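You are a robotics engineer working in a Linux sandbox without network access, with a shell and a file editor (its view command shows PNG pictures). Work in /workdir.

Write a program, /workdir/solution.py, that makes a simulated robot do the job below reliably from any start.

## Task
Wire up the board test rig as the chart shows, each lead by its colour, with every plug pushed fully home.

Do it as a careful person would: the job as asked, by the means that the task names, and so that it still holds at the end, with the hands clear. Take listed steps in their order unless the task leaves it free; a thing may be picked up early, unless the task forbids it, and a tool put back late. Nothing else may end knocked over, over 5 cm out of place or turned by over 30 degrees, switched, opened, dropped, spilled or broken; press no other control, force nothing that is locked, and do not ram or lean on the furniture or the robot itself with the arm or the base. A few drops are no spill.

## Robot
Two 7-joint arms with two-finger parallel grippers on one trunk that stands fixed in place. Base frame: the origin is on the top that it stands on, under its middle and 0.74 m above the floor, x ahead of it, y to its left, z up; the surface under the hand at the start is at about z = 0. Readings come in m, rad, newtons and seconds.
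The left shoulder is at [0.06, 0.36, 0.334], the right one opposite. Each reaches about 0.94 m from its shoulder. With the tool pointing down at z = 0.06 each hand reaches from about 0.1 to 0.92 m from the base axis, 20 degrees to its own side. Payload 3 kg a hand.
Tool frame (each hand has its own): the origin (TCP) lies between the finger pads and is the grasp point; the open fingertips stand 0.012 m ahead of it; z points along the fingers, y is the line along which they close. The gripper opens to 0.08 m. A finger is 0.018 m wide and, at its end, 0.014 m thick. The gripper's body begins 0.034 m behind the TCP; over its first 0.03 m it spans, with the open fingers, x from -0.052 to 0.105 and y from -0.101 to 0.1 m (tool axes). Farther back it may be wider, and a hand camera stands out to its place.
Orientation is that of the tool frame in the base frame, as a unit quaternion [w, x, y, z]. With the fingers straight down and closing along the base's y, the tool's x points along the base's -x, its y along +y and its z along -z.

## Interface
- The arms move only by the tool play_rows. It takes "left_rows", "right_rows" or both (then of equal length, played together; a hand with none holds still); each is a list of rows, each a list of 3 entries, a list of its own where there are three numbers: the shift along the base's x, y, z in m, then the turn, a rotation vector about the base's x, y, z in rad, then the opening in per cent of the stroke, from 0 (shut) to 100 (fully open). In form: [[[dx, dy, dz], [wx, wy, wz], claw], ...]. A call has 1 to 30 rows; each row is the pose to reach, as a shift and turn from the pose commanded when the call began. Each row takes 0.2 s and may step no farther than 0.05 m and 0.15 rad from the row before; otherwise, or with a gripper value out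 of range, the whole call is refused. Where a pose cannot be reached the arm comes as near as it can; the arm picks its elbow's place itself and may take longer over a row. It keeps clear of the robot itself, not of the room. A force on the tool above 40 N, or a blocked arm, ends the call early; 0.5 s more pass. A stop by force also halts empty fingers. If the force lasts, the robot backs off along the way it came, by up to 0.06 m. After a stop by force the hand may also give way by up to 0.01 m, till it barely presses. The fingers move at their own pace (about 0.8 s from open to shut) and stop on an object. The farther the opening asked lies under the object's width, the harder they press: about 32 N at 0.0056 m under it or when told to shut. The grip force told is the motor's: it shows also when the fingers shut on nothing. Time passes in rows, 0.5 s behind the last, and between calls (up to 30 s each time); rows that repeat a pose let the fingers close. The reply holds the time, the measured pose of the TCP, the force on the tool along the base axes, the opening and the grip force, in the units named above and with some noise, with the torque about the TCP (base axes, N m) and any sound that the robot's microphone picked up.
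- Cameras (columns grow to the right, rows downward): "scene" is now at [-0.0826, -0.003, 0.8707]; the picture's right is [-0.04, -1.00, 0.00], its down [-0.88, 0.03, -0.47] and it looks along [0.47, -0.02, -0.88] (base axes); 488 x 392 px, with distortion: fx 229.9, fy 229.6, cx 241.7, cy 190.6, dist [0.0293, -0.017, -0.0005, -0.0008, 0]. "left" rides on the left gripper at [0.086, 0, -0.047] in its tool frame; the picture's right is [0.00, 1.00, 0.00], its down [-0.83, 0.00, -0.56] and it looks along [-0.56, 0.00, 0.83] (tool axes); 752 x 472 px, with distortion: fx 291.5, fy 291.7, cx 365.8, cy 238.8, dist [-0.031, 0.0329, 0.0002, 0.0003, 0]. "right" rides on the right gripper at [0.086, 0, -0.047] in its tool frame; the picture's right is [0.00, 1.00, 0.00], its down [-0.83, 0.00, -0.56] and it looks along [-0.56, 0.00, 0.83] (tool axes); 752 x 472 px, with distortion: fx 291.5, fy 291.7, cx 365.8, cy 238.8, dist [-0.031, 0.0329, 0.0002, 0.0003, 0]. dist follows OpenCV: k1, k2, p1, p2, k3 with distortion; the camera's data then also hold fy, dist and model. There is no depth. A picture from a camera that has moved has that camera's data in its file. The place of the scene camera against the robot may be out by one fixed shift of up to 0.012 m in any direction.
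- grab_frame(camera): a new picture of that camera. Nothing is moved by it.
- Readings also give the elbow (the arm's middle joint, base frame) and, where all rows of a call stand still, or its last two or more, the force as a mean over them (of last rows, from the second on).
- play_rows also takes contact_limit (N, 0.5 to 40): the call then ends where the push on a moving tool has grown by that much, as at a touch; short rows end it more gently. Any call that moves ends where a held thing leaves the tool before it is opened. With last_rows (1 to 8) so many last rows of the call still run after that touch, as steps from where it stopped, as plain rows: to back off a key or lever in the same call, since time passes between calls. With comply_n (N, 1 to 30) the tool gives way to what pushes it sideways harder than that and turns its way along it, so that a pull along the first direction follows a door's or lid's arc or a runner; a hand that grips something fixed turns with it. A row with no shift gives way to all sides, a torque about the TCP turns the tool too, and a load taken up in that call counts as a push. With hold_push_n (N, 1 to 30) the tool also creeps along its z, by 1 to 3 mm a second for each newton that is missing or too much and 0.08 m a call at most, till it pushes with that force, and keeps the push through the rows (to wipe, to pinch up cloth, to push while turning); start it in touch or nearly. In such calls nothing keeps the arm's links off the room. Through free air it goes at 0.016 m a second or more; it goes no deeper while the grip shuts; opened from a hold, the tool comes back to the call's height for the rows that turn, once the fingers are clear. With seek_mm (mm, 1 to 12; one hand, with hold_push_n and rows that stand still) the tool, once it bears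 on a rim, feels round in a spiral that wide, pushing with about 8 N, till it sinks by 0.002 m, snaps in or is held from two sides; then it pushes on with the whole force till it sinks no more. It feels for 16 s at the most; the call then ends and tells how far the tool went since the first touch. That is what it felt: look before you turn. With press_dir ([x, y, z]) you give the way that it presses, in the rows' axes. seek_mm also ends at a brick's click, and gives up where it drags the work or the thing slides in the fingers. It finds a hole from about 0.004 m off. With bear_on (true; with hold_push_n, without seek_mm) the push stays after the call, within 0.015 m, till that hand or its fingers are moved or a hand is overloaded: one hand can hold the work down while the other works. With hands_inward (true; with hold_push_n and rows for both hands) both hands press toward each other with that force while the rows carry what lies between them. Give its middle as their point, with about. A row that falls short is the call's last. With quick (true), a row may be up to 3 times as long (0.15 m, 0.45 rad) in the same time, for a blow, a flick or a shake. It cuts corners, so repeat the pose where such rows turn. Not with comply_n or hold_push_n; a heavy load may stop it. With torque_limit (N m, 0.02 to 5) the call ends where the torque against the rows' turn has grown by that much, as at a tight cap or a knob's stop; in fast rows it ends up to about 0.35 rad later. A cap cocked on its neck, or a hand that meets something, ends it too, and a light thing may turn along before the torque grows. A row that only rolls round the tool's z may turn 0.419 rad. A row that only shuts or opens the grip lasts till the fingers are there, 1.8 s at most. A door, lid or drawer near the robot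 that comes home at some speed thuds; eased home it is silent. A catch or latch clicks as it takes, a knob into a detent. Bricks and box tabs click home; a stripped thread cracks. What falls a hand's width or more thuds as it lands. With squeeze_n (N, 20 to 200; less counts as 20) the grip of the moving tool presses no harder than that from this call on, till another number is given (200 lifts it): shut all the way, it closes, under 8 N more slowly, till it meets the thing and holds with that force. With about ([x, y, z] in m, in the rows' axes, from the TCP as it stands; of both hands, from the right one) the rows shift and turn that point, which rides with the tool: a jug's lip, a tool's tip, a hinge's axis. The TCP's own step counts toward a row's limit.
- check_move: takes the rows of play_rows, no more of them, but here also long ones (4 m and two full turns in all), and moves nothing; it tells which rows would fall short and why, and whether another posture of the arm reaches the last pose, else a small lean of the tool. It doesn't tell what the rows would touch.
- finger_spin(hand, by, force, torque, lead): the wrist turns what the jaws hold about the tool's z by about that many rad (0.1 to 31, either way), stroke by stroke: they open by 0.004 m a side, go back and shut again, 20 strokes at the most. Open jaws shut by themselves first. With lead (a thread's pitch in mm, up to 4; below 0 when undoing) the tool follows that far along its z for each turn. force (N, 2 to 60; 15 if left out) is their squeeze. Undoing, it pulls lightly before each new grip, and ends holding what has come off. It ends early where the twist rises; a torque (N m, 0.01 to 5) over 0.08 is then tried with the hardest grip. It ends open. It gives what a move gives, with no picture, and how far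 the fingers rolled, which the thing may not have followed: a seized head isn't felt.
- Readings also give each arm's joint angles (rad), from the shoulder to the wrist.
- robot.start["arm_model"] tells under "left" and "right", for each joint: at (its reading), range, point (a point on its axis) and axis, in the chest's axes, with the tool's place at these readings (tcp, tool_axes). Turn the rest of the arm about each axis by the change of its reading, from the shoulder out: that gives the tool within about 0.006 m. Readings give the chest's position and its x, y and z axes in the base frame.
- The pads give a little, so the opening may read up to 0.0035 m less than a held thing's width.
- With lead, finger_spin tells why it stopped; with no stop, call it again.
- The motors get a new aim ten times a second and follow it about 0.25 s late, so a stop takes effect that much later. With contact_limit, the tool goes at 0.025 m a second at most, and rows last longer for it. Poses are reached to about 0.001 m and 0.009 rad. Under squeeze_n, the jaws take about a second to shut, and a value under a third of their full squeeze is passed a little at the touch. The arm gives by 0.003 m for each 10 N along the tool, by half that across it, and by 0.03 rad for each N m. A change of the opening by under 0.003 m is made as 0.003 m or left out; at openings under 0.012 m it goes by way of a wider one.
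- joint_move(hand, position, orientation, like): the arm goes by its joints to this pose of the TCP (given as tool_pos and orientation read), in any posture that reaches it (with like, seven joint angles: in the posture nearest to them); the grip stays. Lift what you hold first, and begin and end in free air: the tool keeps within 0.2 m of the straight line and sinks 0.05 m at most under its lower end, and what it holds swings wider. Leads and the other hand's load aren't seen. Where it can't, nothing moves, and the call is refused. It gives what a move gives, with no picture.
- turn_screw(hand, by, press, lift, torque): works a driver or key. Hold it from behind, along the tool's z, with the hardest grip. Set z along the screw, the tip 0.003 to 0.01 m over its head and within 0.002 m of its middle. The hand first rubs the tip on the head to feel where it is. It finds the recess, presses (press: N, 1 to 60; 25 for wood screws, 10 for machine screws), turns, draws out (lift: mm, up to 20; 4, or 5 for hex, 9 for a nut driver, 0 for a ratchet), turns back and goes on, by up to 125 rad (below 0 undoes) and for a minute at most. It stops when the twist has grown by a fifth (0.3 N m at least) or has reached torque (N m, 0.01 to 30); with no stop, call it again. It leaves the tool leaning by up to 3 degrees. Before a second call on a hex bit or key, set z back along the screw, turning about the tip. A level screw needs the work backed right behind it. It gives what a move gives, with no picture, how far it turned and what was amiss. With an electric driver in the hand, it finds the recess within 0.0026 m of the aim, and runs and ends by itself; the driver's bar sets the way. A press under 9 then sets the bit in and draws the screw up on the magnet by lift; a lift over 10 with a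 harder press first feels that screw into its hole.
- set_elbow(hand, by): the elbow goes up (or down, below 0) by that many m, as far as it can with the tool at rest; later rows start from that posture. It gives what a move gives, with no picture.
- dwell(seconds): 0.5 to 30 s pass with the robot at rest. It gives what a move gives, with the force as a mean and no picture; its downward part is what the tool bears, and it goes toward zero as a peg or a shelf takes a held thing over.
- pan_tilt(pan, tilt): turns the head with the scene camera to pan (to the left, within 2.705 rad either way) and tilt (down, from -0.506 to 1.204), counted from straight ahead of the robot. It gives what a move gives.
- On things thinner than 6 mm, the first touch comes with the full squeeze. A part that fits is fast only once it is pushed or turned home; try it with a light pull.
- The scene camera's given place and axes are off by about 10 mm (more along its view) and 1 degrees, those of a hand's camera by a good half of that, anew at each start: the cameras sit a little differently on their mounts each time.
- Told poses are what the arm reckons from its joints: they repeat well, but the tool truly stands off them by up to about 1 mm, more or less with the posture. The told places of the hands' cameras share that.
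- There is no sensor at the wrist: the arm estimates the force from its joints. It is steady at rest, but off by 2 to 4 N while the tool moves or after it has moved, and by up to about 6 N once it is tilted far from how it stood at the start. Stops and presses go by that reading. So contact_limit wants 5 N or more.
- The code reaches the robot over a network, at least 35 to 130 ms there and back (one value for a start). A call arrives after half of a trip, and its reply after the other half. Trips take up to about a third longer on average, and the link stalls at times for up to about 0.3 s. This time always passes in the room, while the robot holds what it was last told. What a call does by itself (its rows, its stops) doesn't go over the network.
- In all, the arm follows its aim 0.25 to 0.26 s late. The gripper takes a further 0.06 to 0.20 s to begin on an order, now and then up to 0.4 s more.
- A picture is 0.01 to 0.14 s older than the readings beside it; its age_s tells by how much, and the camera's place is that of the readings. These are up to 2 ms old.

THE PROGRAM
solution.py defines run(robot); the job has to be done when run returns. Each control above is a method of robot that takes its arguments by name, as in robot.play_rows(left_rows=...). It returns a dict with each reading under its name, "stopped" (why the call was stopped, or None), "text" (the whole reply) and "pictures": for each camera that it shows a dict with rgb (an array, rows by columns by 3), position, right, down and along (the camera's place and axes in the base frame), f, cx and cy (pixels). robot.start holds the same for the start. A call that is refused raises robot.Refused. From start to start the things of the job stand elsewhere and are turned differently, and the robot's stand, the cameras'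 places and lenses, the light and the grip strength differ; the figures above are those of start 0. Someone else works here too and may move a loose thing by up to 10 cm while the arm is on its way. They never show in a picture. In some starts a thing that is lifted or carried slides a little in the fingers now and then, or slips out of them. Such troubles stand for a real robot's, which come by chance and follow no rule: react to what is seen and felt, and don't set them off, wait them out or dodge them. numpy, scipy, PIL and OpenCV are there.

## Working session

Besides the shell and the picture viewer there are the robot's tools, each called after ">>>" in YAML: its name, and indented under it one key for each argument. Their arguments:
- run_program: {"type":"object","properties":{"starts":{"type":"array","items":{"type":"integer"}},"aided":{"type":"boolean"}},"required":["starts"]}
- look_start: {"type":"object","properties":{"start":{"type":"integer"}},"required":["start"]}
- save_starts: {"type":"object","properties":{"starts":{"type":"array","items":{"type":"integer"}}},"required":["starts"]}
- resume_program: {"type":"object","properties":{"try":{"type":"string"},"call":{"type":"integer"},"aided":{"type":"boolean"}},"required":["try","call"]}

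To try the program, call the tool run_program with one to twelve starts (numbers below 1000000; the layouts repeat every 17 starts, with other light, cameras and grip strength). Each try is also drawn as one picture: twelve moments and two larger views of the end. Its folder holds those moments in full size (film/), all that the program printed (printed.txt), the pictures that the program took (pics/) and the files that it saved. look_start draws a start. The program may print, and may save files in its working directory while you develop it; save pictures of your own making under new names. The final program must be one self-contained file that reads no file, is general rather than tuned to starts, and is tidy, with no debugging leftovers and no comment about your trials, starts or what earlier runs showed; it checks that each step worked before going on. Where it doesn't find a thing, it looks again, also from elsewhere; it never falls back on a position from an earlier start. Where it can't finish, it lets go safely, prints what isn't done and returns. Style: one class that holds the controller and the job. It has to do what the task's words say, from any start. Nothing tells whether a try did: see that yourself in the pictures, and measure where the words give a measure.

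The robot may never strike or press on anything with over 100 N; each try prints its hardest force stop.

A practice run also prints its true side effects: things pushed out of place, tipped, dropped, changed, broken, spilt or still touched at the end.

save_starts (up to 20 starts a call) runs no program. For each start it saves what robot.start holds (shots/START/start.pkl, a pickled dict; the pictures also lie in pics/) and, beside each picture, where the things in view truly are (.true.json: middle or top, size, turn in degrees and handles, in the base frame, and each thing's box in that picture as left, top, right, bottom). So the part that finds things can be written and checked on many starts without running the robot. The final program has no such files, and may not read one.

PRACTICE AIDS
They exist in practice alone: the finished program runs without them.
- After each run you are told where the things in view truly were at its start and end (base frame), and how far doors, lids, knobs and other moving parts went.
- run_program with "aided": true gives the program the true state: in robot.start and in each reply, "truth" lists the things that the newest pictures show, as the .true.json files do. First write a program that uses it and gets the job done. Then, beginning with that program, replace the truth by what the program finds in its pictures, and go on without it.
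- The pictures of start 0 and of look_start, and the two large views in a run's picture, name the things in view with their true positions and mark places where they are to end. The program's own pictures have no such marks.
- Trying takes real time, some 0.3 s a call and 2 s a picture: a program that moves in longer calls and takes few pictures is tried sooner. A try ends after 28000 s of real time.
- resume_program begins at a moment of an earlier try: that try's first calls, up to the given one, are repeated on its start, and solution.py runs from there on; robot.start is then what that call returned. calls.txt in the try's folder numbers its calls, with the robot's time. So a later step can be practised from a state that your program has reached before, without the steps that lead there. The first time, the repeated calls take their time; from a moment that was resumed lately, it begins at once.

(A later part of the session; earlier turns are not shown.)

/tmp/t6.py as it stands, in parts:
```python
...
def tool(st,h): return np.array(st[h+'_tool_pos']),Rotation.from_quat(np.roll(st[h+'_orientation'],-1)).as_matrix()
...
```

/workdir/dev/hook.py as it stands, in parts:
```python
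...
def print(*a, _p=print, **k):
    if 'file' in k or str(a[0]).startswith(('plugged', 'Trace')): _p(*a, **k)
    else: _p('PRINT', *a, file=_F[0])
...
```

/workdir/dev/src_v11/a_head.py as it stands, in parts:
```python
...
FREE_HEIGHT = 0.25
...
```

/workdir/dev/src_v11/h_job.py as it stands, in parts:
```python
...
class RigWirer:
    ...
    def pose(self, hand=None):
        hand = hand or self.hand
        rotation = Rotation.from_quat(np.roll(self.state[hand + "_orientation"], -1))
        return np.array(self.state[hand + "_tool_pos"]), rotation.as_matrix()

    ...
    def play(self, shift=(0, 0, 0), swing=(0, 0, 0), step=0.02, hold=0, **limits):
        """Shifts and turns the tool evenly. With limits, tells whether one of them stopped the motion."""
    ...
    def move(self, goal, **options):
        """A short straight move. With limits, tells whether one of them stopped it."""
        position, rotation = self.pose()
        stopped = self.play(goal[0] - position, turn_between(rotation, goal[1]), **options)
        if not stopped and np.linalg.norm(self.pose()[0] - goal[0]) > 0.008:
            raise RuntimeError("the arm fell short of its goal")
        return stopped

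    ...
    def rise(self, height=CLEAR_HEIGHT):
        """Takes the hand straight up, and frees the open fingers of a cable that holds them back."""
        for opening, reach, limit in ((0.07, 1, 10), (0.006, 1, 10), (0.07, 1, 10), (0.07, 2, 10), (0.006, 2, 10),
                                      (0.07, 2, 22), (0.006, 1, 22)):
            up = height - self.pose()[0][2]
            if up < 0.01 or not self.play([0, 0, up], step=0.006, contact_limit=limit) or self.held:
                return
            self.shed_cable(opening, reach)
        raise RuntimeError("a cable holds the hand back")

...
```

```bash
cd /workdir; grep -h -B3 -E '^ +#.*passed its limit' runs/039*/notes.txt runs/035*/notes.txt | sed 's/  */ /g' | cut -c1-170; cat src/g_plan.py
```

```text
 #493 play_ r t946 [0. 0. 0.] -> [ 401.2 -284.2 29.1] F [ 0.9 0.3 -0.1] g29.9 q 
= approach [ 401.4 -283.9 16. ] e[180. 28.6 158.2]
 #494 play_ r t948 [ 0.2 0.3 -10.1] -> [ 401.1 -283.9 19.6] F [1.3 1.2 0. ] g29.9 q 
 #495 play_ r t949 [0. 0. 0.] -> [ 401. -284.2 19.8] F [1.3 1.6 0.3] g13.9 q STOP stopped in row 1 (right hand): the force on the tool passed its limit at 40 N (the readi
--
 #582 play_ r t1282 [ -0.1 0. -26. ] -> [283.3 125.5 32.7] F [-0.1 -0.1 0.1] g15.0 q 
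= approach [282.9 124.7 12.3] e[-180. 0. -167.2]
 truth [(array([319., 135., 7.]), 195.0, 82), (array([321., 112., 5.]), 154.0, 90)]
 #583 play_ r t1285 [ -0.4 -0.8 -20.4] -> [283.1 124.3 12.5] F [-1.4 -3.6 6.3] g15.0 q STOP stopped in row 13 (right hand): the force on the tool passed its limit at 40 N
--
> let_go ()
 #566 play_ r t1109 [ 0. 0. 194.6] -> [ 302.1 -218.4 225.5] F [ 0. -0.6 -1.4] g20.9 q [ 1.3 -0.4 -0.8 2.7 2.9 -0.6 -3.4] 
> locate (yellow)
 #567 joint r t1112 -> [ 548.3 -158.1 234.4] F [-2.9 0.1 -0.6] g20.9 q [ 1.4 -0. -1. 2.5 1.8 0.4 -2.2] STOP stopped (right hand): the force on the tool passed its limit a
--
> let_go ()
 #584 play_ r t1145 [ 0. 0. 192.7] -> [ 302.4 -218.9 227.2] F [-0.4 -0.5 -0.5] g0.0 q [ 1.3 -0.4 -0.7 2.7 2.9 -0.6 -3.4] 
> locate (yellow)
 #585 joint r t1148 -> [ 555.7 -107.3 248.9] F [-0.8 -0.4 0. ] g0.0 q [ 1.6 0.1 -1.1 2.4 1.8 0.4 -1.9] STOP stopped (right hand): the force on the tool passed its limit a

# ---------------------------------------------------------------- choosing grasps

HAND_POINTS = np.vstack([
    box_points((-0.022, 0.022), (-0.101, 0.101), (-0.034, -0.034), 0.011),
    box_points((-0.028, 0.028), (-0.103, 0.103), (-0.075, -0.055), 0.03),
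    box_points((-0.052, -0.029), (-0.018, 0.018), (-0.045, -0.045), 0.004),
    box_points((-0.052, -0.052), (-0.018, 0.018), (-0.082, -0.045), 0.012),
    box_points((0.094, 0.094), (-0.022, 0.022), (-0.049, -0.049), 0.011),
    box_points((0.109, 0.109), (-0.022, 0.022), (-0.068, -0.068), 0.011)])


def clearance(tool, opening, rig, plugged):
    """How far the hand stays from the instruments and the plugs in them, at a pose and straight above it."""
    outer = opening / 2 + FINGER_THICKNESS
    fingers = box_points((-0.009, 0.009), (-outer, outer), (-0.034, 0.012), 0.015)
    x, y, z = within(rig, place(tool, np.vstack([HAND_POINTS, fingers]))).T[..., None]
    blocks = [(0.0, right - 0.008, left + 0.008, top) for right, left, top in INSTRUMENTS]
    blocks += [(0.042, SOCKETS[name] - 0.008, SOCKETS[name] + 0.008, SOCKET_HEIGHT + 0.006) for name in plugged]
    depth, right, left, top = np.array(blocks).T
    gaps = np.maximum([-depth - x, np.maximum(right - y, y - left), z - top], 0)
    return np.linalg.norm(gaps, axis=0).min()


def grasp_pose(plug, grasp):
    """The tool's pose for a grasp on a lying plug or its cable."""
    point = place(plug, grasp.point)
    point[2] = grasp.height + 0.012 * np.cos(grasp.tilt) + 0.009 * np.sin(grasp.tilt)
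    return point, fingers_down(yaw_of(plug[1]) + grasp.yaw, grasp.tilt)


def under_fingers(points, tool, opening, margin=0.0):
    """The area of a bench map's points that lies under or between the open fingers."""
    frame = tool[0], heading(yaw_of(-tool[1]))
    return area_within(points, frame, (-0.011 - 2 * margin, 0.014 + margin), opening / 2 + FINGER_THICKNESS + margin)


def make_grasp(plug, point, yaw, behind, skew, tilt):
    """A grasp at a point and yaw in the plug's frame, which lies that far along the lead behind the body's middle.

    On the body, the fingertips stay above lying cables.
    """
    on_body = abs(behind) < 0.015
    width = 0.007 if behind > 0.015 else 2 * plug.shape.half_width - 0.004 * (not on_body)
    grasp = SimpleNamespace(point=point, yaw=yaw + skew, tilt=tilt, on_body=on_body, behind=max(behind, 0),
                            height=0.0012 if on_body else 0.0003, ahead=plug.pose[1][:, 0], onward=[],
                            opening=(width + 0.018 * abs(np.sin(skew))) / np.cos(skew) + 0.009)
    tool = grasp_pose(plug.pose, grasp)
    grasp.bodies = under_fingers(plug.bodies, tool, grasp.opening)
    grasp.lying = under_fingers(plug.lying, tool, grasp.opening, 0.001)
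    grasp.hanging = under_fingers(plug.hanging, tool, grasp.opening, 0.003)
    if on_body and grasp.lying > 12:
        grasp.height = 0.0042
    grasp.tool = grasp_pose(plug.pose, grasp)
    return grasp


def can_take(arm, rig, plugged, grasp):
    """Whether the wrist can turn that far, which is farther inward than outward, and the hand has room."""
    return (-1.6 < inward(arm) * yaw_of(-grasp.tool[1]) < 2.9
            and clearance(grasp.tool, grasp.opening, rig, plugged) > 0.0045)


def misses_near(tool, missed):
    return sum(np.linalg.norm(tool[0][:2] - grasp.tool[0][:2]) < 0.008 for grasp in missed)


def creep(plug, grasp):
    """How far a plug slides forward while fingers that shut askew turn it square."""
    return min(1.4 * plug.shape.half_width * grasp.yaw ** 2, 0.004)


def hold_on(tool, plug, grasp, forward=0.0):
    """The pose in the tool of a plug that lay flat and that the fingers have centred, squared and slid forward."""
    rotation = heading(yaw_of(-tool[1]))
    front = np.r_[tool[0][:2], plug.shape.half_height] + rotation @ ([forward, 0, 0] - grasp.point)
    return compose(invert(tool), (front, rotation))


def plugging_grasp(arm, rig, plugged, missed, plug, name):
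    """The cost of the best grasp with which this arm can take a plug and push it into a socket, and that grasp."""
    options, point, socket = [], np.array([-GRIP_BACK, 0, 0]), (socket_point(rig, name), rig[1])
    for share, tilt in itertools.product(np.arange(0, 0.81, 0.2), np.arange(0.25, 0.56, 0.025)):
        skew = -np.clip(yaw_of(plug.pose[1]), -share, share)
        grasp = make_grasp(plug, point, 0.0, GRIP_BACK - BODY_LENGTH / 2, skew, tilt)
        home = compose(socket, invert(hold_on(grasp.tool, plug, grasp)))
        home = shifted(home, [0, 0, 0.0012 - grasp.height])
        grasp.onward = [shifted(grasp.tool, [0, 0, 0.08]), shifted(home, [0, 0, 0.045]), home]
        if (grasp.bodies < 10 and misses_near(grasp.tool, missed) < 2 and can_take(arm, rig, plugged, grasp)
                and clearance(home, 2 * plug.shape.half_width + 0.009, rig, []) > 0.002):
            cost = 3 * tilt + 3 * skew ** 2 + share / 10 + (grasp.lying > 12) + min(grasp.hanging / 50, 4)
            options.append((cost, grasp, home))
    options = sorted(options, key=lambda option: option[0])[:25]
    costs = [cost + max(least_strain(arm, pose) for pose in (grasp.tool, shifted(grasp.tool, [0, 0, 0.11]), home))
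             for cost, grasp, home in options]
    return (min(costs), options[np.argmin(costs)][1]) if options and min(costs) < 10 else (np.inf, None)


def socket_grasp(rig, plug, socket):
    """The most upright grasp on a plug in a socket that leaves the hand room to push it home."""
    grasp = SimpleNamespace(point=np.array([-GRIP_BACK, 0, 0]), yaw=0.0, on_body=True, behind=0.007,
                            height=SOCKET_HEIGHT - plug.shape.half_height + 0.0012,
                            opening=2 * plug.shape.half_width + 0.009)
    for grasp.tilt in np.arange(0.25, 0.56, 0.025):
        if clearance(grasp_pose(socket, grasp), grasp.opening, rig, []) > 0.002:
            break
    grasp.tool = grasp_pose((plug.pose[0], socket[1]), grasp)
    return grasp


def fetching_grasp(arm, rig, plugged, missed, plug):
    """The cost of the best grasp on a plug, its pin or its cable, to bring it to a better place, and that grasp.

    Where the cable runs alongside that of the lead's other plug, a grasp would take both. Fingers that are
    far askew push the plug off by its body before they reach its pin.
    """
    options, fronts = [], [(place(plug.pose, [x, 0, 0]), plug.cable[0][1]) for x in (0.01, -0.003)]
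    for index, frame in enumerate(fronts + plug.cable[:20], -len(fronts)):
        point, rotation = compose(invert(plug.pose), frame)
        doubled = index > 1 and any(np.linalg.norm(frame[0] - other) < 0.009 for other, _ in plug.other_cable)
        cost = 6 * doubled + (0.5 + 0.2 * index if index > 1 else 0.8 * max(-index, 0))
        cost += 2 * (index > 1) * sum(miss.behind > 0.015 for miss in missed)
        widest = 0.6 if index < -1 else 0.9
        for skew, tilt in itertools.product(np.arange(-widest, widest + 0.01, 0.3), (0.0, 0.2, 0.4)):
            grasp = make_grasp(plug, point, yaw_of(rotation), 0.01 * index, skew, tilt)
            grasp.ahead = frame[1][:, 0]
            if can_take(arm, rig, plugged, grasp):
                options.append((cost + grasp.bodies / 4 + grasp.lying / (150 if grasp.on_body else 25)
                                + grasp.hanging / 50 + 4 * np.sin(skew) ** 2 + tilt
                                + 3 * misses_near(grasp.tool, missed), grasp))
    options = sorted(options, key=lambda option: option[0])[:50]
    costs = [cost + max(least_strain(arm, shifted(grasp.tool, [0, 0, up])) for up in (0, 0.11))
             for cost, grasp in options]
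    return (min(costs), options[np.argmin(costs)][1]) if options and min(costs) < 60 else (np.inf, None)


def sweep_start(rig, plugged, plug, tool):
    """How far aside the shut fingers come down, clear of the hanging cables, to push them out of the way."""
    options = [(np.inf, np.zeros(3))]
    for distance, angle in itertools.product(np.arange(0, 0.046, 0.0075), np.arange(16) * np.pi / 8):
        shift = distance * rig[1] @ heading(angle)[:, 0]
        start = shifted(tool, shift + [0, 0, 0.01])
        if clearance(start, 0.0, rig, plugged) > 0.004:
            taut = max(distance * np.cos(angle), 0)
            options.append((under_fingers(plug.hanging, start, 0.0, 0.003) / 25 + 25 * distance + 80 * taut, shift))
    return min(options, key=lambda option: option[0])[1]


# ---------------------------------------------------------------- choosing places

def rig_y(rig, plug):
    return within(rig, plug.middle)[1]


def cramping(points):
    """By how much plugs at these points lie too near to an arm's base for the hand to take them leaning forward."""
    offsets = (points[..., None, :2] - BASES) * [1, 1.3]
    return np.maximum(0.315 - np.linalg.norm(offsets, axis=-1).min(-1), 0)


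def clear_spots(rig, bench, colour, wanted, other_end, asides=(0.0,)):
    """Places for a plug to lie in front of the rig, with their costs, the best first.

    A good place is near the rig's y = wanted, on that side of the lead's other end, which is at
    y = other_end, and clear of the other leads at each of some distances aside.
    """
    others = [lead for name, lead in bench.leads.items() if name != colour]
    unseen = bench.grid[~bench.seen][::9]
    points = within(rig, np.vstack([lead.raised for lead in others] + [unseen]))[:, :2]
    weights = np.concatenate([np.full(len(lead.raised), 1.5 + 2 * lead.hangs) + lead.wide for lead in others]
                             + [np.full(len(unseen), 2.0)])
    options = []
    for depth, y in itertools.product(np.arange(0.08, 0.161, 0.01), wanted + np.arange(-0.14, 0.141, 0.007)):
        if SLOTS[0] - 0.04 < y < SLOTS[-1] + 0.04:
            covered = sum(weights @ np.exp(-np.sum(((points - [-depth, y + aside]) / [0.03, 0.028]) ** 2, axis=1))
                          for aside in asides) / 200
            width = (y - other_end) * np.sign(wanted - other_end)
            cost = (covered + 8 * abs(y - wanted) + 150 * (y - wanted) ** 2 + 8 * abs(depth - 0.09) + (width < 0)
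                    + 80 * max(0.045 - abs(width), 0) + 30 * max(abs(width) - 0.22, 0))
            spot = place(rig, [-depth, y, 0])
            options.append((cost + 150 * cramping(spot), spot))
    return sorted(options, key=lambda option: option[0])


def laying_pose(arm, spots, grasp):
    """The cost of the best of some spots for a held plug, and the tool's pose that lays it there, facing the rig."""
    options = []
    for cost, spot in spots[:120:2]:
        pose = spot + [-grasp.behind, 0, min(grasp.tool[0][2], 0.017)], fingers_down(0, grasp.tilt)
        options.append((cost + least_strain(arm, pose) / 3, pose))
    return min(options, key=lambda option: option[0])


def lifting_path(arm, bend, grasp):
    """The cost of the best way to lift a whole lead by a plug, and its tool poses.

    The hand goes up over the lead's bend, so that a lead that is hooked into it is not dragged toward the rig.
    """
    side, options = inward(arm), []
    for x, aside in itertools.product((0.27, 0.3, 0.33, 0.36), (-0.1, -0.05, 0.0, 0.05, 0.1, 0.15)):
        path = [(np.array([x, bend[1] + aside * side, z]), fingers_down(side * yaw))
                for z, yaw in ((0.17, 0.8), (HANG_HEIGHT - grasp.behind, 2.1))]
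        off_bend = np.linalg.norm((path[0][0] - bend)[:2])
        options.append((15 * off_bend + max(least_strain(arm, pose) for pose in path) / 3, path))
    return min(options, key=lambda option: option[0])


def landing_path(arm, rig, spots, grasp):
    """The cost of the best spot for the far plug of a hanging lead, that spot, and the tool's poses to land it.

    The held plug is led round in a U. It always points the way it goes, so that the lead gets no twist.
    """
    side, top, options = inward(arm), HANG_HEIGHT - grasp.behind, []
    for cost, spot in spots[:90:3]:
        path = [(place((spot, rig[1]), [-back, side * aside, max(top - drop, 0.13)]),
                 rig[1] @ heading(0, -lean) @ fingers_down(side * yaw, grasp.tilt))
                for back, aside, drop, yaw, lean in LANDING]
        options.append((cost + max(least_strain(arm, pose) for pose in path) / 3, spot, path))
    return min(options, key=lambda option: option[0])


def pair_up(rig, plugs, names):
    """Pairs of a plug and a socket's name, with costs: the lead's other plug is neither covered nor dragged along."""
    pairs = []
    for plug, name in itertools.product(plugs, names):
        cost = 2 * abs(SOCKETS[name] - rig_y(rig, plug))
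        for other in plugs:
            if other is not plug:
                point = within(rig, other.middle)[:2]
                leg = np.array([[-0.07, SOCKETS[name]], [point[0] - 0.17, rig_y(rig, plug)]])
                gap = min(segment_distance(point, *leg), segment_distance(point, leg[0] * [0, 1], leg[0]))
                cost += 2.5 * np.exp(-(gap / 0.028) ** 2) + 12 * max(abs(SOCKETS[name] - point[1]) - 0.14, 0)
        pairs.append((cost, plug, name))
    return pairs


# ---------------------------------------------------------------- choosing the order

def lead_places(rig, plugs):
    """Points of a loose lead in the rig's frame, its plugs first: as it lies, and as it would lie in each slot."""
    stops, ends = (0, 5, 10, 15), (plugs * 2)[:2]
    lying = [within(rig, plug.cable[:stop + 1][-1][0])[:2] for stop in stops for plug in ends]
    laid = [[-0.09 - 0.01 * stop, side * LEAD_WIDTH / 2] for stop in stops for side in (-1, 1)]
    return np.concatenate([[lying], laid + np.outer(SLOTS, [0, 1])[:, None]])


def covering(ends, places):
    """How badly a lead that hangs in a V between two points along the rig covers a loose lead in each place."""
    depth, aside = -places[..., 0], np.abs(places[..., 1] - np.mean(ends))
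    outside = aside - np.interp(depth, (0.07, 0.2), (np.ptp(ends) / 2, 0.02))
    under = (np.exp(-(np.hypot(np.maximum(outside, 0), np.maximum(depth - 0.2, 0)) / 0.03) ** 2)
             * np.interp(-outside, (0.03, 0.07), (1.0, 0.5)))
    return 1.5 * under[:, :2].sum(1) + 0.3 * under[:, 2:].max(1)


def overlap(first, second):
    """How much two loose leads are in each other's way, for each pair of their places."""
    offsets = (first[:, None, :, None] - second[:, None]) / [0.06, 0.028]
    near = np.exp(-np.sum(offsets ** 2, -1))
    return 4 * np.maximum(near[:, :, :2].max((2, 3)), near[..., :2].max((2, 3))) + 1.0 * near.max((2, 3))


def next_action(rig, wiring, loose, linked, movable):
    """The lead to go on with, the slot to move it to (None: it is plugged in), and whether it is lifted for that.

    A plugged lead hangs over the bench in front of its sockets, where plugs are then hard to take. So all
    orders are played through, in which the leads that would be covered may first be moved to a free slot.
    """
    ends = {colour: np.array([SOCKETS[name] for name in names]) for colour, names in wiring.items()}
    places = {colour: lead_places(rig, plugs) for colour, plugs in loose.items()}
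    ys = {colour: places[colour][:, :2, 1].mean(1) for colour in loose}
    goals = {colour: np.clip(ys[colour], ends[colour].min(), ends[colour].max()) for colour in loose}
    far = {colour: np.interp(np.abs(ys[colour] - goals[colour]), (0.05, 0.19, 0.5), (0, 0.3, 6)) for colour in loose}
    covered = {(top, lead): covering(ends[top], places[lead]) for top in wiring for lead in loose}
    crowded = {pair: overlap(places[pair[0]], places[pair[1]]) for pair in itertools.permutations(loose, 2)}
    slots = place(rig, [[-0.08, y, 0] for y in (0, *SLOTS)])

    def hindered(top, lead, at):
        """A lead is covered by the one that is plugged in, or lies on that one's way to its sockets."""
        return covered[top, lead] + ((ys[lead] - ys[top][at[top]]) * (ys[lead] - goals[top][at[top]]) < 0)

    def partners(lead, at):
        return [other for other in wiring if {lead, other} in linked and not at[lead] and not at.get(other)]

    def dragging(lead, others, at):
        """A lead on its way to its sockets drags a loose one that is hooked into it, and pulls on a plugged one."""
        way = abs(ys[lead][0] - ends[lead].mean())
        return sum(0.2 + 5 * way if other in others else 2.5 for other in partners(lead, at))

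    def picking(lead, others, at):
        costs = [sum(plug.crowding.get(other, 0) for other in others if not at[other]) for plug in loose[lead]]
        return (min(costs) + 0.5 * max(costs)) * (not at[lead])

    def moving(lead, others, at):
        """The costs of moving a lead to each slot, and for which it has to be lifted rather than shifted."""
        lifted = np.abs(ys[lead] - ys[lead][0]) > (0 if partners(lead, at) else 0.2)
        for other in others:
            lifted |= (ys[other][at[other]] - ys[lead][0]) * (ys[other][at[other]] - ys[lead]) < 0
        barred = ((np.abs(slots[:, 1]) > np.where(lifted, 0.26, 0.49)) | lifted & (PLUGS[lead] is USB)
                  | (lead not in movable))
        upset = sum(2.5 if PLUGS[other] is USB else 0.7 for other in partners(lead, at) if other in others)
        return (1 + (0.3 + upset) * lifted + 100 * barred + 100 * cramping(slots)
                + sum(crowded[lead, other][:, at[other]] for other in others)
                + sum(covered[top, lead] for top in wiring if top != lead and top not in others)), lifted

    def outcome(order):
        at, total, actions = dict.fromkeys(order, 0), 0.0, []
        for turn_number, colour in enumerate(order):
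            later = order[turn_number + 1:]
            for rank, lead in [*enumerate(later, 1), (0, colour)]:
                hooked = colour in partners(lead, at) if rank else partners(lead, at)
                if at[lead] or not (hooked or rank and hindered(colour, lead, at)[0] > 0.3):
                    continue
                others = [other for other in (colour, *later) if other != lead]
                costs, lifted = moving(lead, others, at)
                costs[0] = 2.5 * len(partners(lead, at))
                slot = np.argmin(costs + far[lead] + sum(hindered(top, lead, at) for top in others[:rank]))
                if slot:
                    total += costs[slot] + picking(lead, others, at) + 0.01 * len(later)
                    at[lead] = slot
                    actions.append((lead, SLOTS[slot - 1], bool(lifted[slot])))
            total += (far[colour][at[colour]] + dragging(colour, later, at) + picking(colour, later, at)
                      + sum(hindered(colour, lead, at)[at[lead]] for lead in later))
            actions.append((colour, None, False))
        return total, actions

    return min(map(outcome, itertools.permutations(loose)), key=lambda result: result[0])[1][0]
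```

```bash
cd /workdir; python3 - <<'E'
import sys
sys.path.insert(0,'/workdir/dev'); from ed import *
print(open('/workdir/dev/ed.py').read())
E
```

```text
import os
os.chdir('/workdir/src')
def sub(p,*pairs):
    s=open(p).read()
    for a,b in pairs:
        assert s.count(a)==1,(p,a,s.count(a)); s=s.replace(a,b)
    open(p,'w').write(s)
def between(p,a,b,new):
    s=open(p).read(); i=s.index(a); j=s.index(b,i) if b else len(s); open(p,'w').write(s[:i]+new+s[j:])
```

```bash
cd /workdir; python3 - <<'E'
import sys
sys.path.insert(0,'/workdir/dev'); from ed import *
sub('h_job.py',('''        """Takes the hand straight up, and frees the open fingers of a cable that holds them back."""
''','''        """Takes the hand straight up, and frees the open fingers of a cable that holds them back.

        A hand that goes far up is also set upright, since its lean would cramp the arm there.
        """
'''),('''            up = height - self.pose()[0][2]
            if up < 0.01 or not self.play([0, 0, up], step=0.006, contact_limit=limit) or self.held:
''','''            position, rotation = self.pose()
            up, swing = height - position[2], np.cross(rotation[:, 2], [0, 0, -1]) * (height >= FREE_HEIGHT)
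            if up < 0.01 or not self.play([0, 0, up], swing, step=0.006, contact_limit=limit) or self.held:
'''))
sub('g_plan.py',('min(grasp.tool[0][2], 0.017)]','np.clip(grasp.tool[0][2], 0.014, 0.017)]'))
E
sh dev/mk.sh; awk 'length>120' src/*.py; cat dev/mk.sh
```

```text
cd /workdir; cat src/[a-h]_*.py > dev/sol.py
if [ "$1" = final ]; then cp dev/sol.py solution.py; else cat dev/sol.py dev/hook.py $1 > solution.py; fi
python3 -c "import solution" && python3 -m pyflakes dev/sol.py 2>/dev/null; rm -rf __pycache__
```

>>> run_program:
  starts: [146,147,148,150,151,152,154,157,159,160,162,179]

```text
start 146: the program ran to its end; ended at 1062 s after 558 calls; force stops 0; side effects: none; picture: runs/041_start146/film.png
truly, at the start (base frame, m): black rig lead middle [0.299, 0.286, 0.003]; black test plug middle [0.419, 0.297, 0.006], turned -95.0 degrees; black test plug middle [0.415, 0.255, 0.006], turned -95.0 degrees; red rig lead middle [0.185, 0.041, 0.003]; red test plug middle [0.304, 0.058, 0.006], turned -92.0 degrees; red test plug middle [0.302, 0.016, 0.006], turned -92.0 degrees; green rig lead middle [0.305, 0.112, 0.003]; green test plug middle [0.425, 0.107, 0.006], turned -102.0 degrees; green test plug middle [0.416, 0.066, 0.006], turned -102.0 degrees; yellow rig lead middle [0.248, -0.02, 0.002]; yellow test plug middle [0.369, -0.037, 0.006], turned -119.0 degrees; yellow test plug middle [0.349, -0.074, 0.006], turned -119.0 degrees; white rig lead middle [0.235, -0.141, 0.002]; white test plug middle [0.352, -0.135, 0.005], turned -97.0 degrees; white test plug middle [0.347, -0.177, 0.005], turned -97.0 degrees; blue rig lead middle [0.274, -0.33, 0.003]
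truly, at the end (base frame, m): black rig lead middle [0.366, 0.132, 0.024]; black test plug middle [0.457, 0.239, 0.04], turned 24.0 degrees; red rig lead middle [0.353, 0.246, 0.021]; red test plug middle [0.457, 0.183, 0.04], turned -90.0 degrees; red test plug middle [0.457, 0.311, 0.04], turned -90.0 degrees; green rig lead middle [0.346, -0.115, 0.017]; green test plug middle [0.457, -0.054, 0.04], turned -90.0 degrees; yellow rig lead middle [0.346, 0.078, 0.021]; yellow test plug middle [0.458, 0.054, 0.04], turned -90.0 degrees; yellow test plug middle [0.457, 0.111, 0.04], turned -90.0 degrees; white rig lead middle [0.348, -0.17, 0.018]; white test plug middle [0.455, -0.091, 0.04], turned -89.0 degrees; white test plug middle [0.455, -0.256, 0.04], turned -92.0 degrees; blue rig lead middle [0.357, -0.082, 0.027]; blue test plug middle [0.457, -0.018, 0.04], turned 1.0 degrees; blue test plug middle [0.458, -0.149, 0.04], turned -90.0 degrees
plugged 12 t 1062.0 calls 558

start 147: the program ran to its end; ended at 1065 s after 555 calls; force stops 1, the hardest at 50 N; side effects: none; picture: runs/041_start147/film.png
truly, at the start (base frame, m): black rig lead middle [0.255, 0.273, 0.003]; red rig lead middle [0.267, 0.149, 0.003]; red test plug middle [0.377, 0.199, 0.006], turned -75.0 degrees; green rig lead middle [0.287, 0.015, 0.003]; green test plug middle [0.393, 0.071, 0.006], turned -72.0 degrees; green test plug middle [0.406, 0.031, 0.006], turned -72.0 degrees; yellow rig lead middle [0.312, -0.099, 0.005]; yellow test plug middle [0.411, -0.031, 0.006], turned -68.0 degrees; yellow test plug middle [0.428, -0.069, 0.006], turned -68.0 degrees; white rig lead middle [0.312, -0.145, 0.003]; white test plug middle [0.427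, -0.176, 0.005], turned -113.0 degrees; white test plug middle [0.405, -0.212, 0.005], turned -111.0 degrees; blue rig lead middle [0.254, -0.263, 0.003]; blue test plug middle [0.373, -0.274, 0.006], turned -106.0 degrees; blue test plug middle [0.362, -0.315, 0.006], turned -106.0 degrees
truly, at the end (base frame, m): black rig lead middle [0.381, 0.128, 0.033]; black test plug middle [0.456, 0.239, 0.04], turned -89.0 degrees; red rig lead middle [0.354, 0.246, 0.02]; red test plug middle [0.457, 0.183, 0.04], turned -90.0 degrees; red test plug middle [0.458, 0.311, 0.04], turned -90.0 degrees; green rig lead middle [0.356, -0.12, 0.022]; green test plug middle [0.458, -0.185, 0.04], turned -90.0 degrees; yellow rig lead middle [0.348, 0.108, 0.024]; yellow test plug middle [0.456, 0.054, 0.04], turned -90.0 degrees; yellow test plug middle [0.458, 0.111, 0.04], turned 90.0 degrees; white rig lead middle [0.35, -0.172, 0.026]; white test plug middle [0.455, -0.091, 0.04], turned -86.0 degrees; white test plug middle [0.455, -0.257, 0.04], turned -91.0 degrees; blue rig lead middle [0.354, -0.085, 0.024]
plugged 12 t 1064.9 calls 555

start 148: the program ran to its end; ended at 1220 s after 610 calls; force stops 0; side effects: none; picture: runs/041_start148/film.png
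truly, at the start (base frame, m): black rig lead middle [0.3, 0.433, 0.003]; black test plug middle [0.409, 0.382, 0.006], turned -125.0 degrees; black test plug middle [0.384, 0.347, 0.006], turned -125.0 degrees; red rig lead middle [0.317, 0.249, 0.003]; red test plug middle [0.433, 0.282, 0.006], turned -84.0 degrees; red test plug middle [0.437, 0.241, 0.006], turned -84.0 degrees; green rig lead middle [0.282, 0.104, 0.004]; green test plug middle [0.391, 0.156, 0.006], turned -76.0 degrees; green test plug middle [0.401, 0.115, 0.006], turned -76.0 degrees; yellow rig lead middle [0.308, 0.087, 0.004]; yellow test plug middle [0.421, 0.045, 0.006], turned -120.0 degrees; yellow test plug middle [0.399, 0.009, 0.006], turned -118.0 degrees; white rig lead middle [0.274, -0.064, 0.003]; white test plug middle [0.389, -0.031, 0.005], turned -90.0 degrees; white test plug middle [0.388, -0.081, 0.005], turned -81.0 degrees; blue rig lead middle [0.301, -0.081, 0.004]
truly, at the end (base frame, m): black rig lead middle [0.385, 0.228, 0.026]; black test plug middle [0.457, 0.339, 0.04], turned -89.0 degrees; black test plug middle [0.458, 0.118, 0.04], turned 94.0 degrees; red rig lead middle [0.354, 0.346, 0.021]; red test plug middle [0.457, 0.283, 0.04], turned -90.0 degrees; red test plug middle [0.458, 0.411, 0.04], turned -90.0 degrees; green rig lead middle [0.361, -0.034, 0.02]; green test plug middle [0.458, -0.085, 0.04], turned -90.0 degrees; green test plug middle [0.458, 0.046, 0.04], turned -90.0 degrees; yellow rig lead middle [0.345, 0.179, 0.022]; yellow test plug middle [0.458, 0.154, 0.04], turned -90.0 degrees; yellow test plug middle [0.457, 0.211, 0.04], turned -90.0 degrees; white rig lead middle [0.349, -0.071, 0.019]; white test plug middle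 [0.455, 0.01, 0.04], turned -90.0 degrees; white test plug middle [0.455, -0.157, 0.04], turned -90.0 degrees; blue rig lead middle [0.345, 0.014, 0.019]
plugged 12 t 1219.9 calls 610

start 150: the program ran to its end; ended at 1806 s after 918 calls; force stops 0; side effects: none; picture: runs/041_start150/film.png
truly, at the start (base frame, m): black rig lead middle [0.176, 0.088, 0.003]; black test plug middle [0.262, 0.172, 0.006], turned -57.0 degrees; black test plug middle [0.286, 0.137, 0.006], turned -56.0 degrees; red rig lead middle [0.265, 0.017, 0.004]; red test plug middle [0.37, 0.074, 0.006], turned -75.0 degrees; red test plug middle [0.385, 0.035, 0.006], turned -70.0 degrees; green rig lead middle [0.199, 0.016, 0.005]; green test plug middle [0.311, -0.027, 0.006], turned -121.0 degrees; green test plug middle [0.289, -0.062, 0.006], turned -126.0 degrees; yellow rig lead middle [0.248, -0.074, 0.003]; yellow test plug middle [0.362, -0.112, 0.006], turned -118.0 degrees; yellow test plug middle [0.343, -0.149, 0.006], turned -119.0 degrees; white rig lead middle [0.216, -0.19, 0.002]; white test plug middle [0.333, -0.203, 0.005], turned -106.0 degrees; white test plug middle [0.321, -0.243, 0.005], turned -106.0 degrees; blue rig lead middle [0.248, -0.311, 0.003]
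truly, at the end (base frame, m): black rig lead middle [0.322, 0.028, 0.029]; black test plug middle [0.407, 0.139, 0.04], turned -89.0 degrees; red rig lead middle [0.298, 0.15, 0.02]; red test plug middle [0.408, 0.083, 0.04], turned 94.0 degrees; red test plug middle [0.408, 0.211, 0.041], turned 90.0 degrees; green rig lead middle [0.312, -0.228, 0.019]; green test plug middle [0.408, -0.285, 0.04], turned -90.0 degrees; green test plug middle [0.408, -0.154, 0.04], turned -90.0 degrees; yellow rig lead middle [0.293, -0.017, 0.017]; yellow test plug middle [0.408, 0.011, 0.04], turned -90.0 degrees; yellow test plug middle [0.407, -0.046, 0.04], turned -90.0 degrees; white rig lead middle [0.298, -0.272, 0.019]; white test plug middle [0.405, -0.191, 0.04], turned -89.0 degrees; white test plug middle [0.405, -0.357, 0.04], turned -91.0 degrees; blue rig lead middle [0.309, -0.175, 0.025]; blue test plug middle [0.407, -0.249, 0.04], turned -90.0 degrees
plugged 12 t 1806.0 calls 918

start 151: the program ran to its end; ended at 1553 s after 785 calls; force stops 0; side effects: none; picture: runs/041_start151/film.png
truly, at the start (base frame, m): black rig lead middle [0.288, 0.26, 0.003]; black test plug middle [0.408, 0.268, 0.006], turned -96.0 degrees; black test plug middle [0.403, 0.226, 0.006], turned -96.0 degrees; red rig lead middle [0.188, 0.113, 0.003]; red test plug middle [0.309, 0.143, 0.006], turned -87.0 degrees; red test plug middle [0.304, 0.094, 0.006], turned -85.0 degrees; green rig lead middle [0.316, 0.106, 0.003]; green test plug middle [0.424, 0.159, 0.006], turned -74.0 degrees; green test plug middle [0.435, 0.118, 0.006], turned -75.0 degrees; yellow rig lead middle [0.255, -0.071, 0.003]; yellow test plug middle [0.364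, -0.021, 0.006], turned -76.0 degrees; yellow test plug middle [0.375, -0.061, 0.006], turned -76.0 degrees; white rig lead middle [0.327, -0.109, 0.003]; white test plug middle [0.441, -0.142, 0.005], turned -116.0 degrees; white test plug middle [0.421, -0.179, 0.005], turned -116.0 degrees; blue rig lead middle [0.266, -0.331, 0.003]
truly, at the end (base frame, m): black rig lead middle [0.358, 0.133, 0.027]; black test plug middle [0.457, 0.018, 0.04], turned -90.0 degrees; black test plug middle [0.458, 0.239, 0.04], turned 90.0 degrees; red rig lead middle [0.345, 0.243, 0.018]; red test plug middle [0.458, 0.311, 0.04], turned -90.0 degrees; red test plug middle [0.457, 0.183, 0.04], turned -90.0 degrees; green rig lead middle [0.36, -0.12, 0.025]; green test plug middle [0.457, -0.054, 0.04], turned -90.0 degrees; green test plug middle [0.457, -0.185, 0.04], turned -90.0 degrees; yellow rig lead middle [0.372, 0.081, 0.022]; yellow test plug middle [0.458, 0.111, 0.04], turned -90.0 degrees; yellow test plug middle [0.456, 0.054, 0.04], turned 90.0 degrees; white rig lead middle [0.35, -0.167, 0.017]; white test plug middle [0.455, -0.09, 0.04], turned -90.0 degrees; white test plug middle [0.455, -0.257, 0.04], turned -90.0 degrees; blue rig lead middle [0.357, -0.08, 0.028]
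plugged 12 t 1553.4 calls 785

start 152: the program ran to its end; ended at 2194 s after 1149 calls; force stops 0; side effects: none; picture: runs/041_start152/film.png
truly, at the start (base frame, m): black rig lead middle [0.24, 0.087, 0.003]; black test plug middle [0.322, 0.173, 0.006], turned -54.0 degrees; red rig lead middle [0.268, 0.0, 0.003]; red test plug middle [0.382, 0.04, 0.006], turned -61.0 degrees; green rig lead middle [0.257, -0.081, 0.003]; green test plug middle [0.354, -0.011, 0.006], turned -64.0 degrees; green test plug middle [0.372, -0.049, 0.006], turned -64.0 degrees; yellow rig lead middle [0.321, -0.162, 0.003]; yellow test plug middle [0.431, -0.114, 0.006], turned -76.0 degrees; yellow test plug middle [0.441, -0.155, 0.006], turned -76.0 degrees; white rig lead middle [0.263, -0.238, 0.002]; white test plug middle [0.38, -0.247, 0.005], turned -104.0 degrees; white test plug middle [0.369, -0.287, 0.005], turned -104.0 degrees; blue rig lead middle [0.321, -0.332, 0.003]; blue test plug middle [0.44, -0.344, 0.006], turned -105.0 degrees; blue test plug middle [0.429, -0.384, 0.006], turned -105.0 degrees
truly, at the end (base frame, m): black rig lead middle [0.377, 0.001, 0.028]; black test plug middle [0.458, 0.139, 0.04], turned -90.0 degrees; red rig lead middle [0.355, 0.148, 0.02]; red test plug middle [0.458, 0.083, 0.04], turned -90.0 degrees; red test plug middle [0.458, 0.211, 0.04], turned -90.0 degrees; green rig lead middle [0.358, -0.219, 0.02]; yellow rig lead middle [0.378, 0.017, 0.033]; yellow test plug middle [0.458, -0.046, 0.04], turned 90.0 degrees; yellow test plug middle [0.458, 0.011, 0.04], turned 90.0 degrees; white rig lead middle [0.348, -0.273, 0.019]; white test plug middle [0.454, -0.191, 0.04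], turned -88.0 degrees; blue rig lead middle [0.358, -0.179, 0.026]
plugged 12 t 2193.6 calls 1149

start 154: the program ran to its end; ended at 1097 s after 571 calls; force stops 0; side effects: none; picture: runs/041_start154/film.png
truly, at the start (base frame, m): black rig lead middle [0.225, 0.242, 0.003]; black test plug middle [0.332, 0.295, 0.006], turned -74.0 degrees; black test plug middle [0.344, 0.255, 0.006], turned -74.0 degrees; red rig lead middle [0.21, 0.069, 0.003]; red test plug middle [0.326, 0.1, 0.006], turned -85.0 degrees; green rig lead middle [0.316, 0.014, 0.003]; green test plug middle [0.421, 0.07, 0.006], turned -72.0 degrees; green test plug middle [0.434, 0.03, 0.006], turned -72.0 degrees; yellow rig lead middle [0.317, -0.115, 0.005]; yellow test plug middle [0.41, -0.041, 0.006], turned -65.0 degrees; yellow test plug middle [0.432, -0.075, 0.006], turned -61.0 degrees; white rig lead middle [0.319, -0.128, 0.003]; white test plug middle [0.439, -0.127, 0.005], turned -105.0 degrees; white test plug middle [0.425, -0.169, 0.005], turned -91.0 degrees; blue rig lead middle [0.234, -0.248, 0.003]; blue test plug middle [0.353, -0.259, 0.006], turned -105.0 degrees
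truly, at the end (base frame, m): black rig lead middle [0.383, 0.127, 0.029]; black test plug middle [0.458, 0.239, 0.04], turned -89.0 degrees; red rig lead middle [0.354, 0.246, 0.021]; red test plug middle [0.457, 0.183, 0.04], turned -90.0 degrees; red test plug middle [0.458, 0.311, 0.04], turned -90.0 degrees; green rig lead middle [0.365, -0.114, 0.024]; yellow rig lead middle [0.345, 0.058, 0.023]; yellow test plug middle [0.457, 0.111, 0.04], turned -171.0 degrees; white rig lead middle [0.364, -0.174, 0.023]; white test plug middle [0.455, -0.091, 0.04], turned 92.0 degrees; white test plug middle [0.455, -0.257, 0.04], turned 90.0 degrees; blue rig lead middle [0.352, -0.09, 0.028]; blue test plug middle [0.458, -0.018, 0.04], turned -90.0 degrees
plugged 12 t 1096.8 calls 571

start 157: the program ran to its end; ended at 1815 s after 932 calls; force stops 0; side effects: none; picture: runs/041_start157/film.png
truly, at the start (base frame, m): black rig lead middle [0.249, 0.271, 0.003]; black test plug middle [0.357, 0.323, 0.006], turned -74.0 degrees; black test plug middle [0.368, 0.283, 0.006], turned -74.0 degrees; red rig lead middle [0.161, 0.125, 0.003]; red test plug middle [0.277, 0.158, 0.006], turned -84.0 degrees; red test plug middle [0.281, 0.116, 0.006], turned -84.0 degrees; green rig lead middle [0.245, 0.064, 0.003]; green test plug middle [0.357, 0.105, 0.006], turned -80.0 degrees; green test plug middle [0.364, 0.063, 0.006], turned -80.0 degrees; yellow rig lead middle [0.255, -0.012, 0.002]; yellow test plug middle [0.37, -0.006, 0.006], turned -87.0 degrees; white rig lead middle [0.18, -0.08, 0.002]; white test plug middle [0.293, -0.049, 0.005], turned -85.0 degrees; white test plug middle [0.297, -0.091, 0.005], turned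 -85.0 degrees; blue rig lead middle [0.286, -0.261, 0.003]; blue test plug middle [0.373, -0.179, 0.006], turned -57.0 degrees
truly, at the end (base frame, m): black rig lead middle [0.308, 0.182, 0.028]; black test plug middle [0.408, 0.068, 0.04], turned -90.0 degrees; black test plug middle [0.408, 0.289, 0.04], turned -106.0 degrees; red rig lead middle [0.304, 0.296, 0.02]; red test plug middle [0.407, 0.233, 0.04], turned -90.0 degrees; red test plug middle [0.408, 0.361, 0.04], turned -90.0 degrees; green rig lead middle [0.307, -0.068, 0.021]; green test plug middle [0.408, -0.135, 0.04], turned -90.0 degrees; yellow rig lead middle [0.304, 0.153, 0.017]; yellow test plug middle [0.408, 0.161, 0.04], turned -90.0 degrees; white rig lead middle [0.298, -0.123, 0.019]; white test plug middle [0.405, -0.04, 0.04], turned -90.0 degrees; white test plug middle [0.405, -0.207, 0.04], turned -92.0 degrees; blue rig lead middle [0.303, -0.04, 0.022]; blue test plug middle [0.408, 0.032, 0.04], turned -91.0 degrees; blue test plug middle [0.408, -0.099, 0.04], turned -89.0 degrees
plugged 12 t 1814.6 calls 932

start 159: the program ran to its end; ended at 1471 s after 745 calls; force stops 1, the hardest at 40 N; side effects: none; picture: runs/041_start159/film.png
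truly, at the start (base frame, m): black rig lead middle [0.25, 0.238, 0.003]; red rig lead middle [0.24, 0.177, 0.004]; red test plug middle [0.36, 0.179, 0.006], turned -98.0 degrees; green rig lead middle [0.26, 0.057, 0.003]; yellow rig lead middle [0.281, -0.091, 0.004]; yellow test plug middle [0.393, -0.044, 0.006], turned -81.0 degrees; yellow test plug middle [0.401, -0.085, 0.006], turned -77.0 degrees; white rig lead middle [0.27, -0.099, 0.004]; white test plug middle [0.379, -0.144, 0.005], turned -126.0 degrees; white test plug middle [0.355, -0.179, 0.005], turned -119.0 degrees; blue rig lead middle [0.312, -0.27, 0.003]; blue test plug middle [0.429, -0.246, 0.006], turned -89.0 degrees; blue test plug middle [0.43, -0.288, 0.006], turned -89.0 degrees
truly, at the end (base frame, m): black rig lead middle [0.382, 0.126, 0.031]; black test plug middle [0.458, 0.239, 0.04], turned -89.0 degrees; red rig lead middle [0.354, 0.246, 0.021]; red test plug middle [0.458, 0.183, 0.04], turned -90.0 degrees; red test plug middle [0.458, 0.311, 0.04], turned -90.0 degrees; green rig lead middle [0.365, -0.13, 0.021]; yellow rig lead middle [0.347, 0.08, 0.024]; yellow test plug middle [0.457, 0.111, 0.04], turned 90.0 degrees; white rig lead middle [0.365, -0.175, 0.018]; white test plug middle [0.455, -0.257, 0.04], turned -91.0 degrees; white test plug middle [0.454, -0.091, 0.039], turned -89.0 degrees; blue rig lead middle [0.358, -0.083, 0.027]
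plugged 12 t 1471.2 calls 745

start 160: the program ran to its end; ended at 1386 s after 711 calls; force stops 0; side effects: none; picture: runs/041_start160/film.png
truly, at the start (base frame, m): black rig lead middle [0.26, 0.248, 0.003]; black test plug middle [0.362, 0.311, 0.006], turned -68.0 degrees; black test plug middle [0.377, 0.272, 0.006], turned -68.0 degrees; red rig lead middle [0.325, 0.109, 0.003]; red test plug middle [0.429, 0.163, 0.006], turned -74.0 degrees; red test plug middle [0.445, 0.129, 0.006], turned -76.0 degrees; green rig lead middle [0.236, 0.075, 0.003]; green test plug middle [0.353, 0.052, 0.006], turned -112.0 degrees; green test plug middle [0.34, 0.013, 0.006], turned -110.0 degrees; yellow rig lead middle [0.281, -0.106, 0.003]; yellow test plug middle [0.38, -0.037, 0.006], turned -63.0 degrees; yellow test plug middle [0.396, -0.076, 0.006], turned -70.0 degrees; white rig lead middle [0.25, -0.171, 0.003]; white test plug middle [0.355, -0.141, 0.005], turned -85.0 degrees; white test plug middle [0.374, -0.175, 0.005], turned -85.0 degrees; blue rig lead middle [0.294, -0.288, 0.003]
truly, at the end (base frame, m): black rig lead middle [0.384, 0.135, 0.029]; black test plug middle [0.458, 0.239, 0.04], turned -90.0 degrees; black test plug middle [0.457, 0.018, 0.04], turned -111.0 degrees; red rig lead middle [0.381, 0.2, 0.021]; red test plug middle [0.457, 0.183, 0.04], turned -90.0 degrees; red test plug middle [0.457, 0.311, 0.04], turned -89.0 degrees; green rig lead middle [0.355, -0.118, 0.021]; green test plug middle [0.457, -0.185, 0.04], turned -90.0 degrees; green test plug middle [0.457, -0.054, 0.04], turned -90.0 degrees; yellow rig lead middle [0.347, 0.086, 0.02]; yellow test plug middle [0.458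, 0.054, 0.04], turned -90.0 degrees; yellow test plug middle [0.458, 0.111, 0.04], turned -97.0 degrees; white rig lead middle [0.348, -0.172, 0.019]; white test plug middle [0.455, -0.091, 0.04], turned -89.0 degrees; white test plug middle [0.455, -0.256, 0.04], turned -93.0 degrees; blue rig lead middle [0.358, -0.078, 0.027]
plugged 12 t 1385.6 calls 711

start 162: the program ran to its end; ended at 1553 s after 940 calls; force stops 0; side effects: none; picture: runs/041_start162/film.png
truly, at the start (base frame, m): black rig lead middle [0.303, 0.312, 0.005]; black test plug middle [0.404, 0.378, 0.006], turned -72.0 degrees; black test plug middle [0.421, 0.334, 0.006], turned -65.0 degrees; red rig lead middle [0.326, 0.29, 0.003]; red test plug middle [0.444, 0.262, 0.006], turned -113.0 degrees; red test plug middle [0.426, 0.224, 0.006], turned -111.0 degrees; green rig lead middle [0.24, 0.143, 0.003]; green test plug middle [0.352, 0.186, 0.006], turned -79.0 degrees; green test plug middle [0.36, 0.144, 0.006], turned -79.0 degrees; yellow rig lead middle [0.243, 0.013, 0.004]; yellow test plug middle [0.34, 0.086, 0.006], turned -62.0 degrees; yellow test plug middle [0.346, 0.063, 0.006], turned -55.0 degrees; white rig lead middle [0.261, -0.019, 0.003]; white test plug middle [0.38, -0.009, 0.005], turned -95.0 degrees; white test plug middle [0.371, -0.05, 0.005], turned -91.0 degrees; blue rig lead middle [0.309, -0.126, 0.003]
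truly, at the end (base frame, m): black rig lead middle [0.403, 0.23, 0.03]; black test plug middle [0.458, 0.339, 0.04], turned 91.0 degrees; black test plug middle [0.457, 0.118, 0.041], turned -39.0 degrees; red rig lead middle [0.378, 0.307, 0.021]; red test plug middle [0.457, 0.283, 0.04], turned -90.0 degrees; red test plug middle [0.458, 0.411, 0.04], turned -90.0 degrees; green rig lead middle [0.356, -0.02, 0.021]; green test plug middle [0.457, -0.085, 0.04], turned -90.0 degrees; green test plug middle [0.458, 0.046, 0.04], turned -90.0 degrees; yellow rig lead middle [0.558, -0.421, 0.015]; yellow test plug middle [0.658, -0.42, 0.007], turned 133.0 degrees; yellow test plug middle [0.653, -0.478, 0.007], turned 57.0 degrees; white rig lead middle [0.349, -0.074, 0.02]; white test plug middle [0.455, 0.01, 0.04], turned -90.0 degrees; white test plug middle [0.455, -0.157, 0.04], turned -91.0 degrees; blue rig lead middle [0.355, 0.015, 0.023]
plugged 10 t 1552.8 calls 940

start 179: the program ran to its end; ended at 1229 s after 610 calls; force stops 0; side effects: none; picture: runs/041_start179/film.png
truly, at the start (base frame, m): black rig lead middle [0.303, 0.312, 0.005]; black test plug middle [0.404, 0.378, 0.006], turned -72.0 degrees; black test plug middle [0.421, 0.334, 0.006], turned -65.0 degrees; red rig lead middle [0.326, 0.29, 0.003]; red test plug middle [0.444, 0.262, 0.006], turned -113.0 degrees; red test plug middle [0.426, 0.224, 0.006], turned -111.0 degrees; green rig lead middle [0.24, 0.143, 0.003]; green test plug middle [0.352, 0.186, 0.006], turned -79.0 degrees; green test plug middle [0.36, 0.144, 0.006], turned -79.0 degrees; yellow rig lead middle [0.243, 0.013, 0.004]; yellow test plug middle [0.34, 0.086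, 0.006], turned -61.0 degrees; yellow test plug middle [0.346, 0.064, 0.006], turned -55.0 degrees; white rig lead middle [0.261, -0.019, 0.003]; white test plug middle [0.38, -0.008, 0.005], turned -95.0 degrees; white test plug middle [0.371, -0.049, 0.005], turned -91.0 degrees; blue rig lead middle [0.309, -0.126, 0.003]
truly, at the end (base frame, m): black rig lead middle [0.39, 0.237, 0.029]; black test plug middle [0.458, 0.339, 0.04], turned -89.0 degrees; red rig lead middle [0.37, 0.32, 0.021]; red test plug middle [0.458, 0.283, 0.04], turned -90.0 degrees; red test plug middle [0.457, 0.411, 0.04], turned -89.0 degrees; green rig lead middle [0.356, -0.019, 0.021]; green test plug middle [0.458, -0.085, 0.04], turned -90.0 degrees; yellow rig lead middle [0.348, 0.179, 0.017]; yellow test plug middle [0.458, 0.154, 0.04], turned -90.0 degrees; yellow test plug middle [0.457, 0.211, 0.04], turned -90.0 degrees; white rig lead middle [0.349, -0.073, 0.019]; white test plug middle [0.455, 0.01, 0.04], turned -90.0 degrees; white test plug middle [0.455, -0.157, 0.04], turned -90.0 degrees; blue rig lead middle [0.358, 0.022, 0.027]
plugged 12 t 1229.4 calls 610
```

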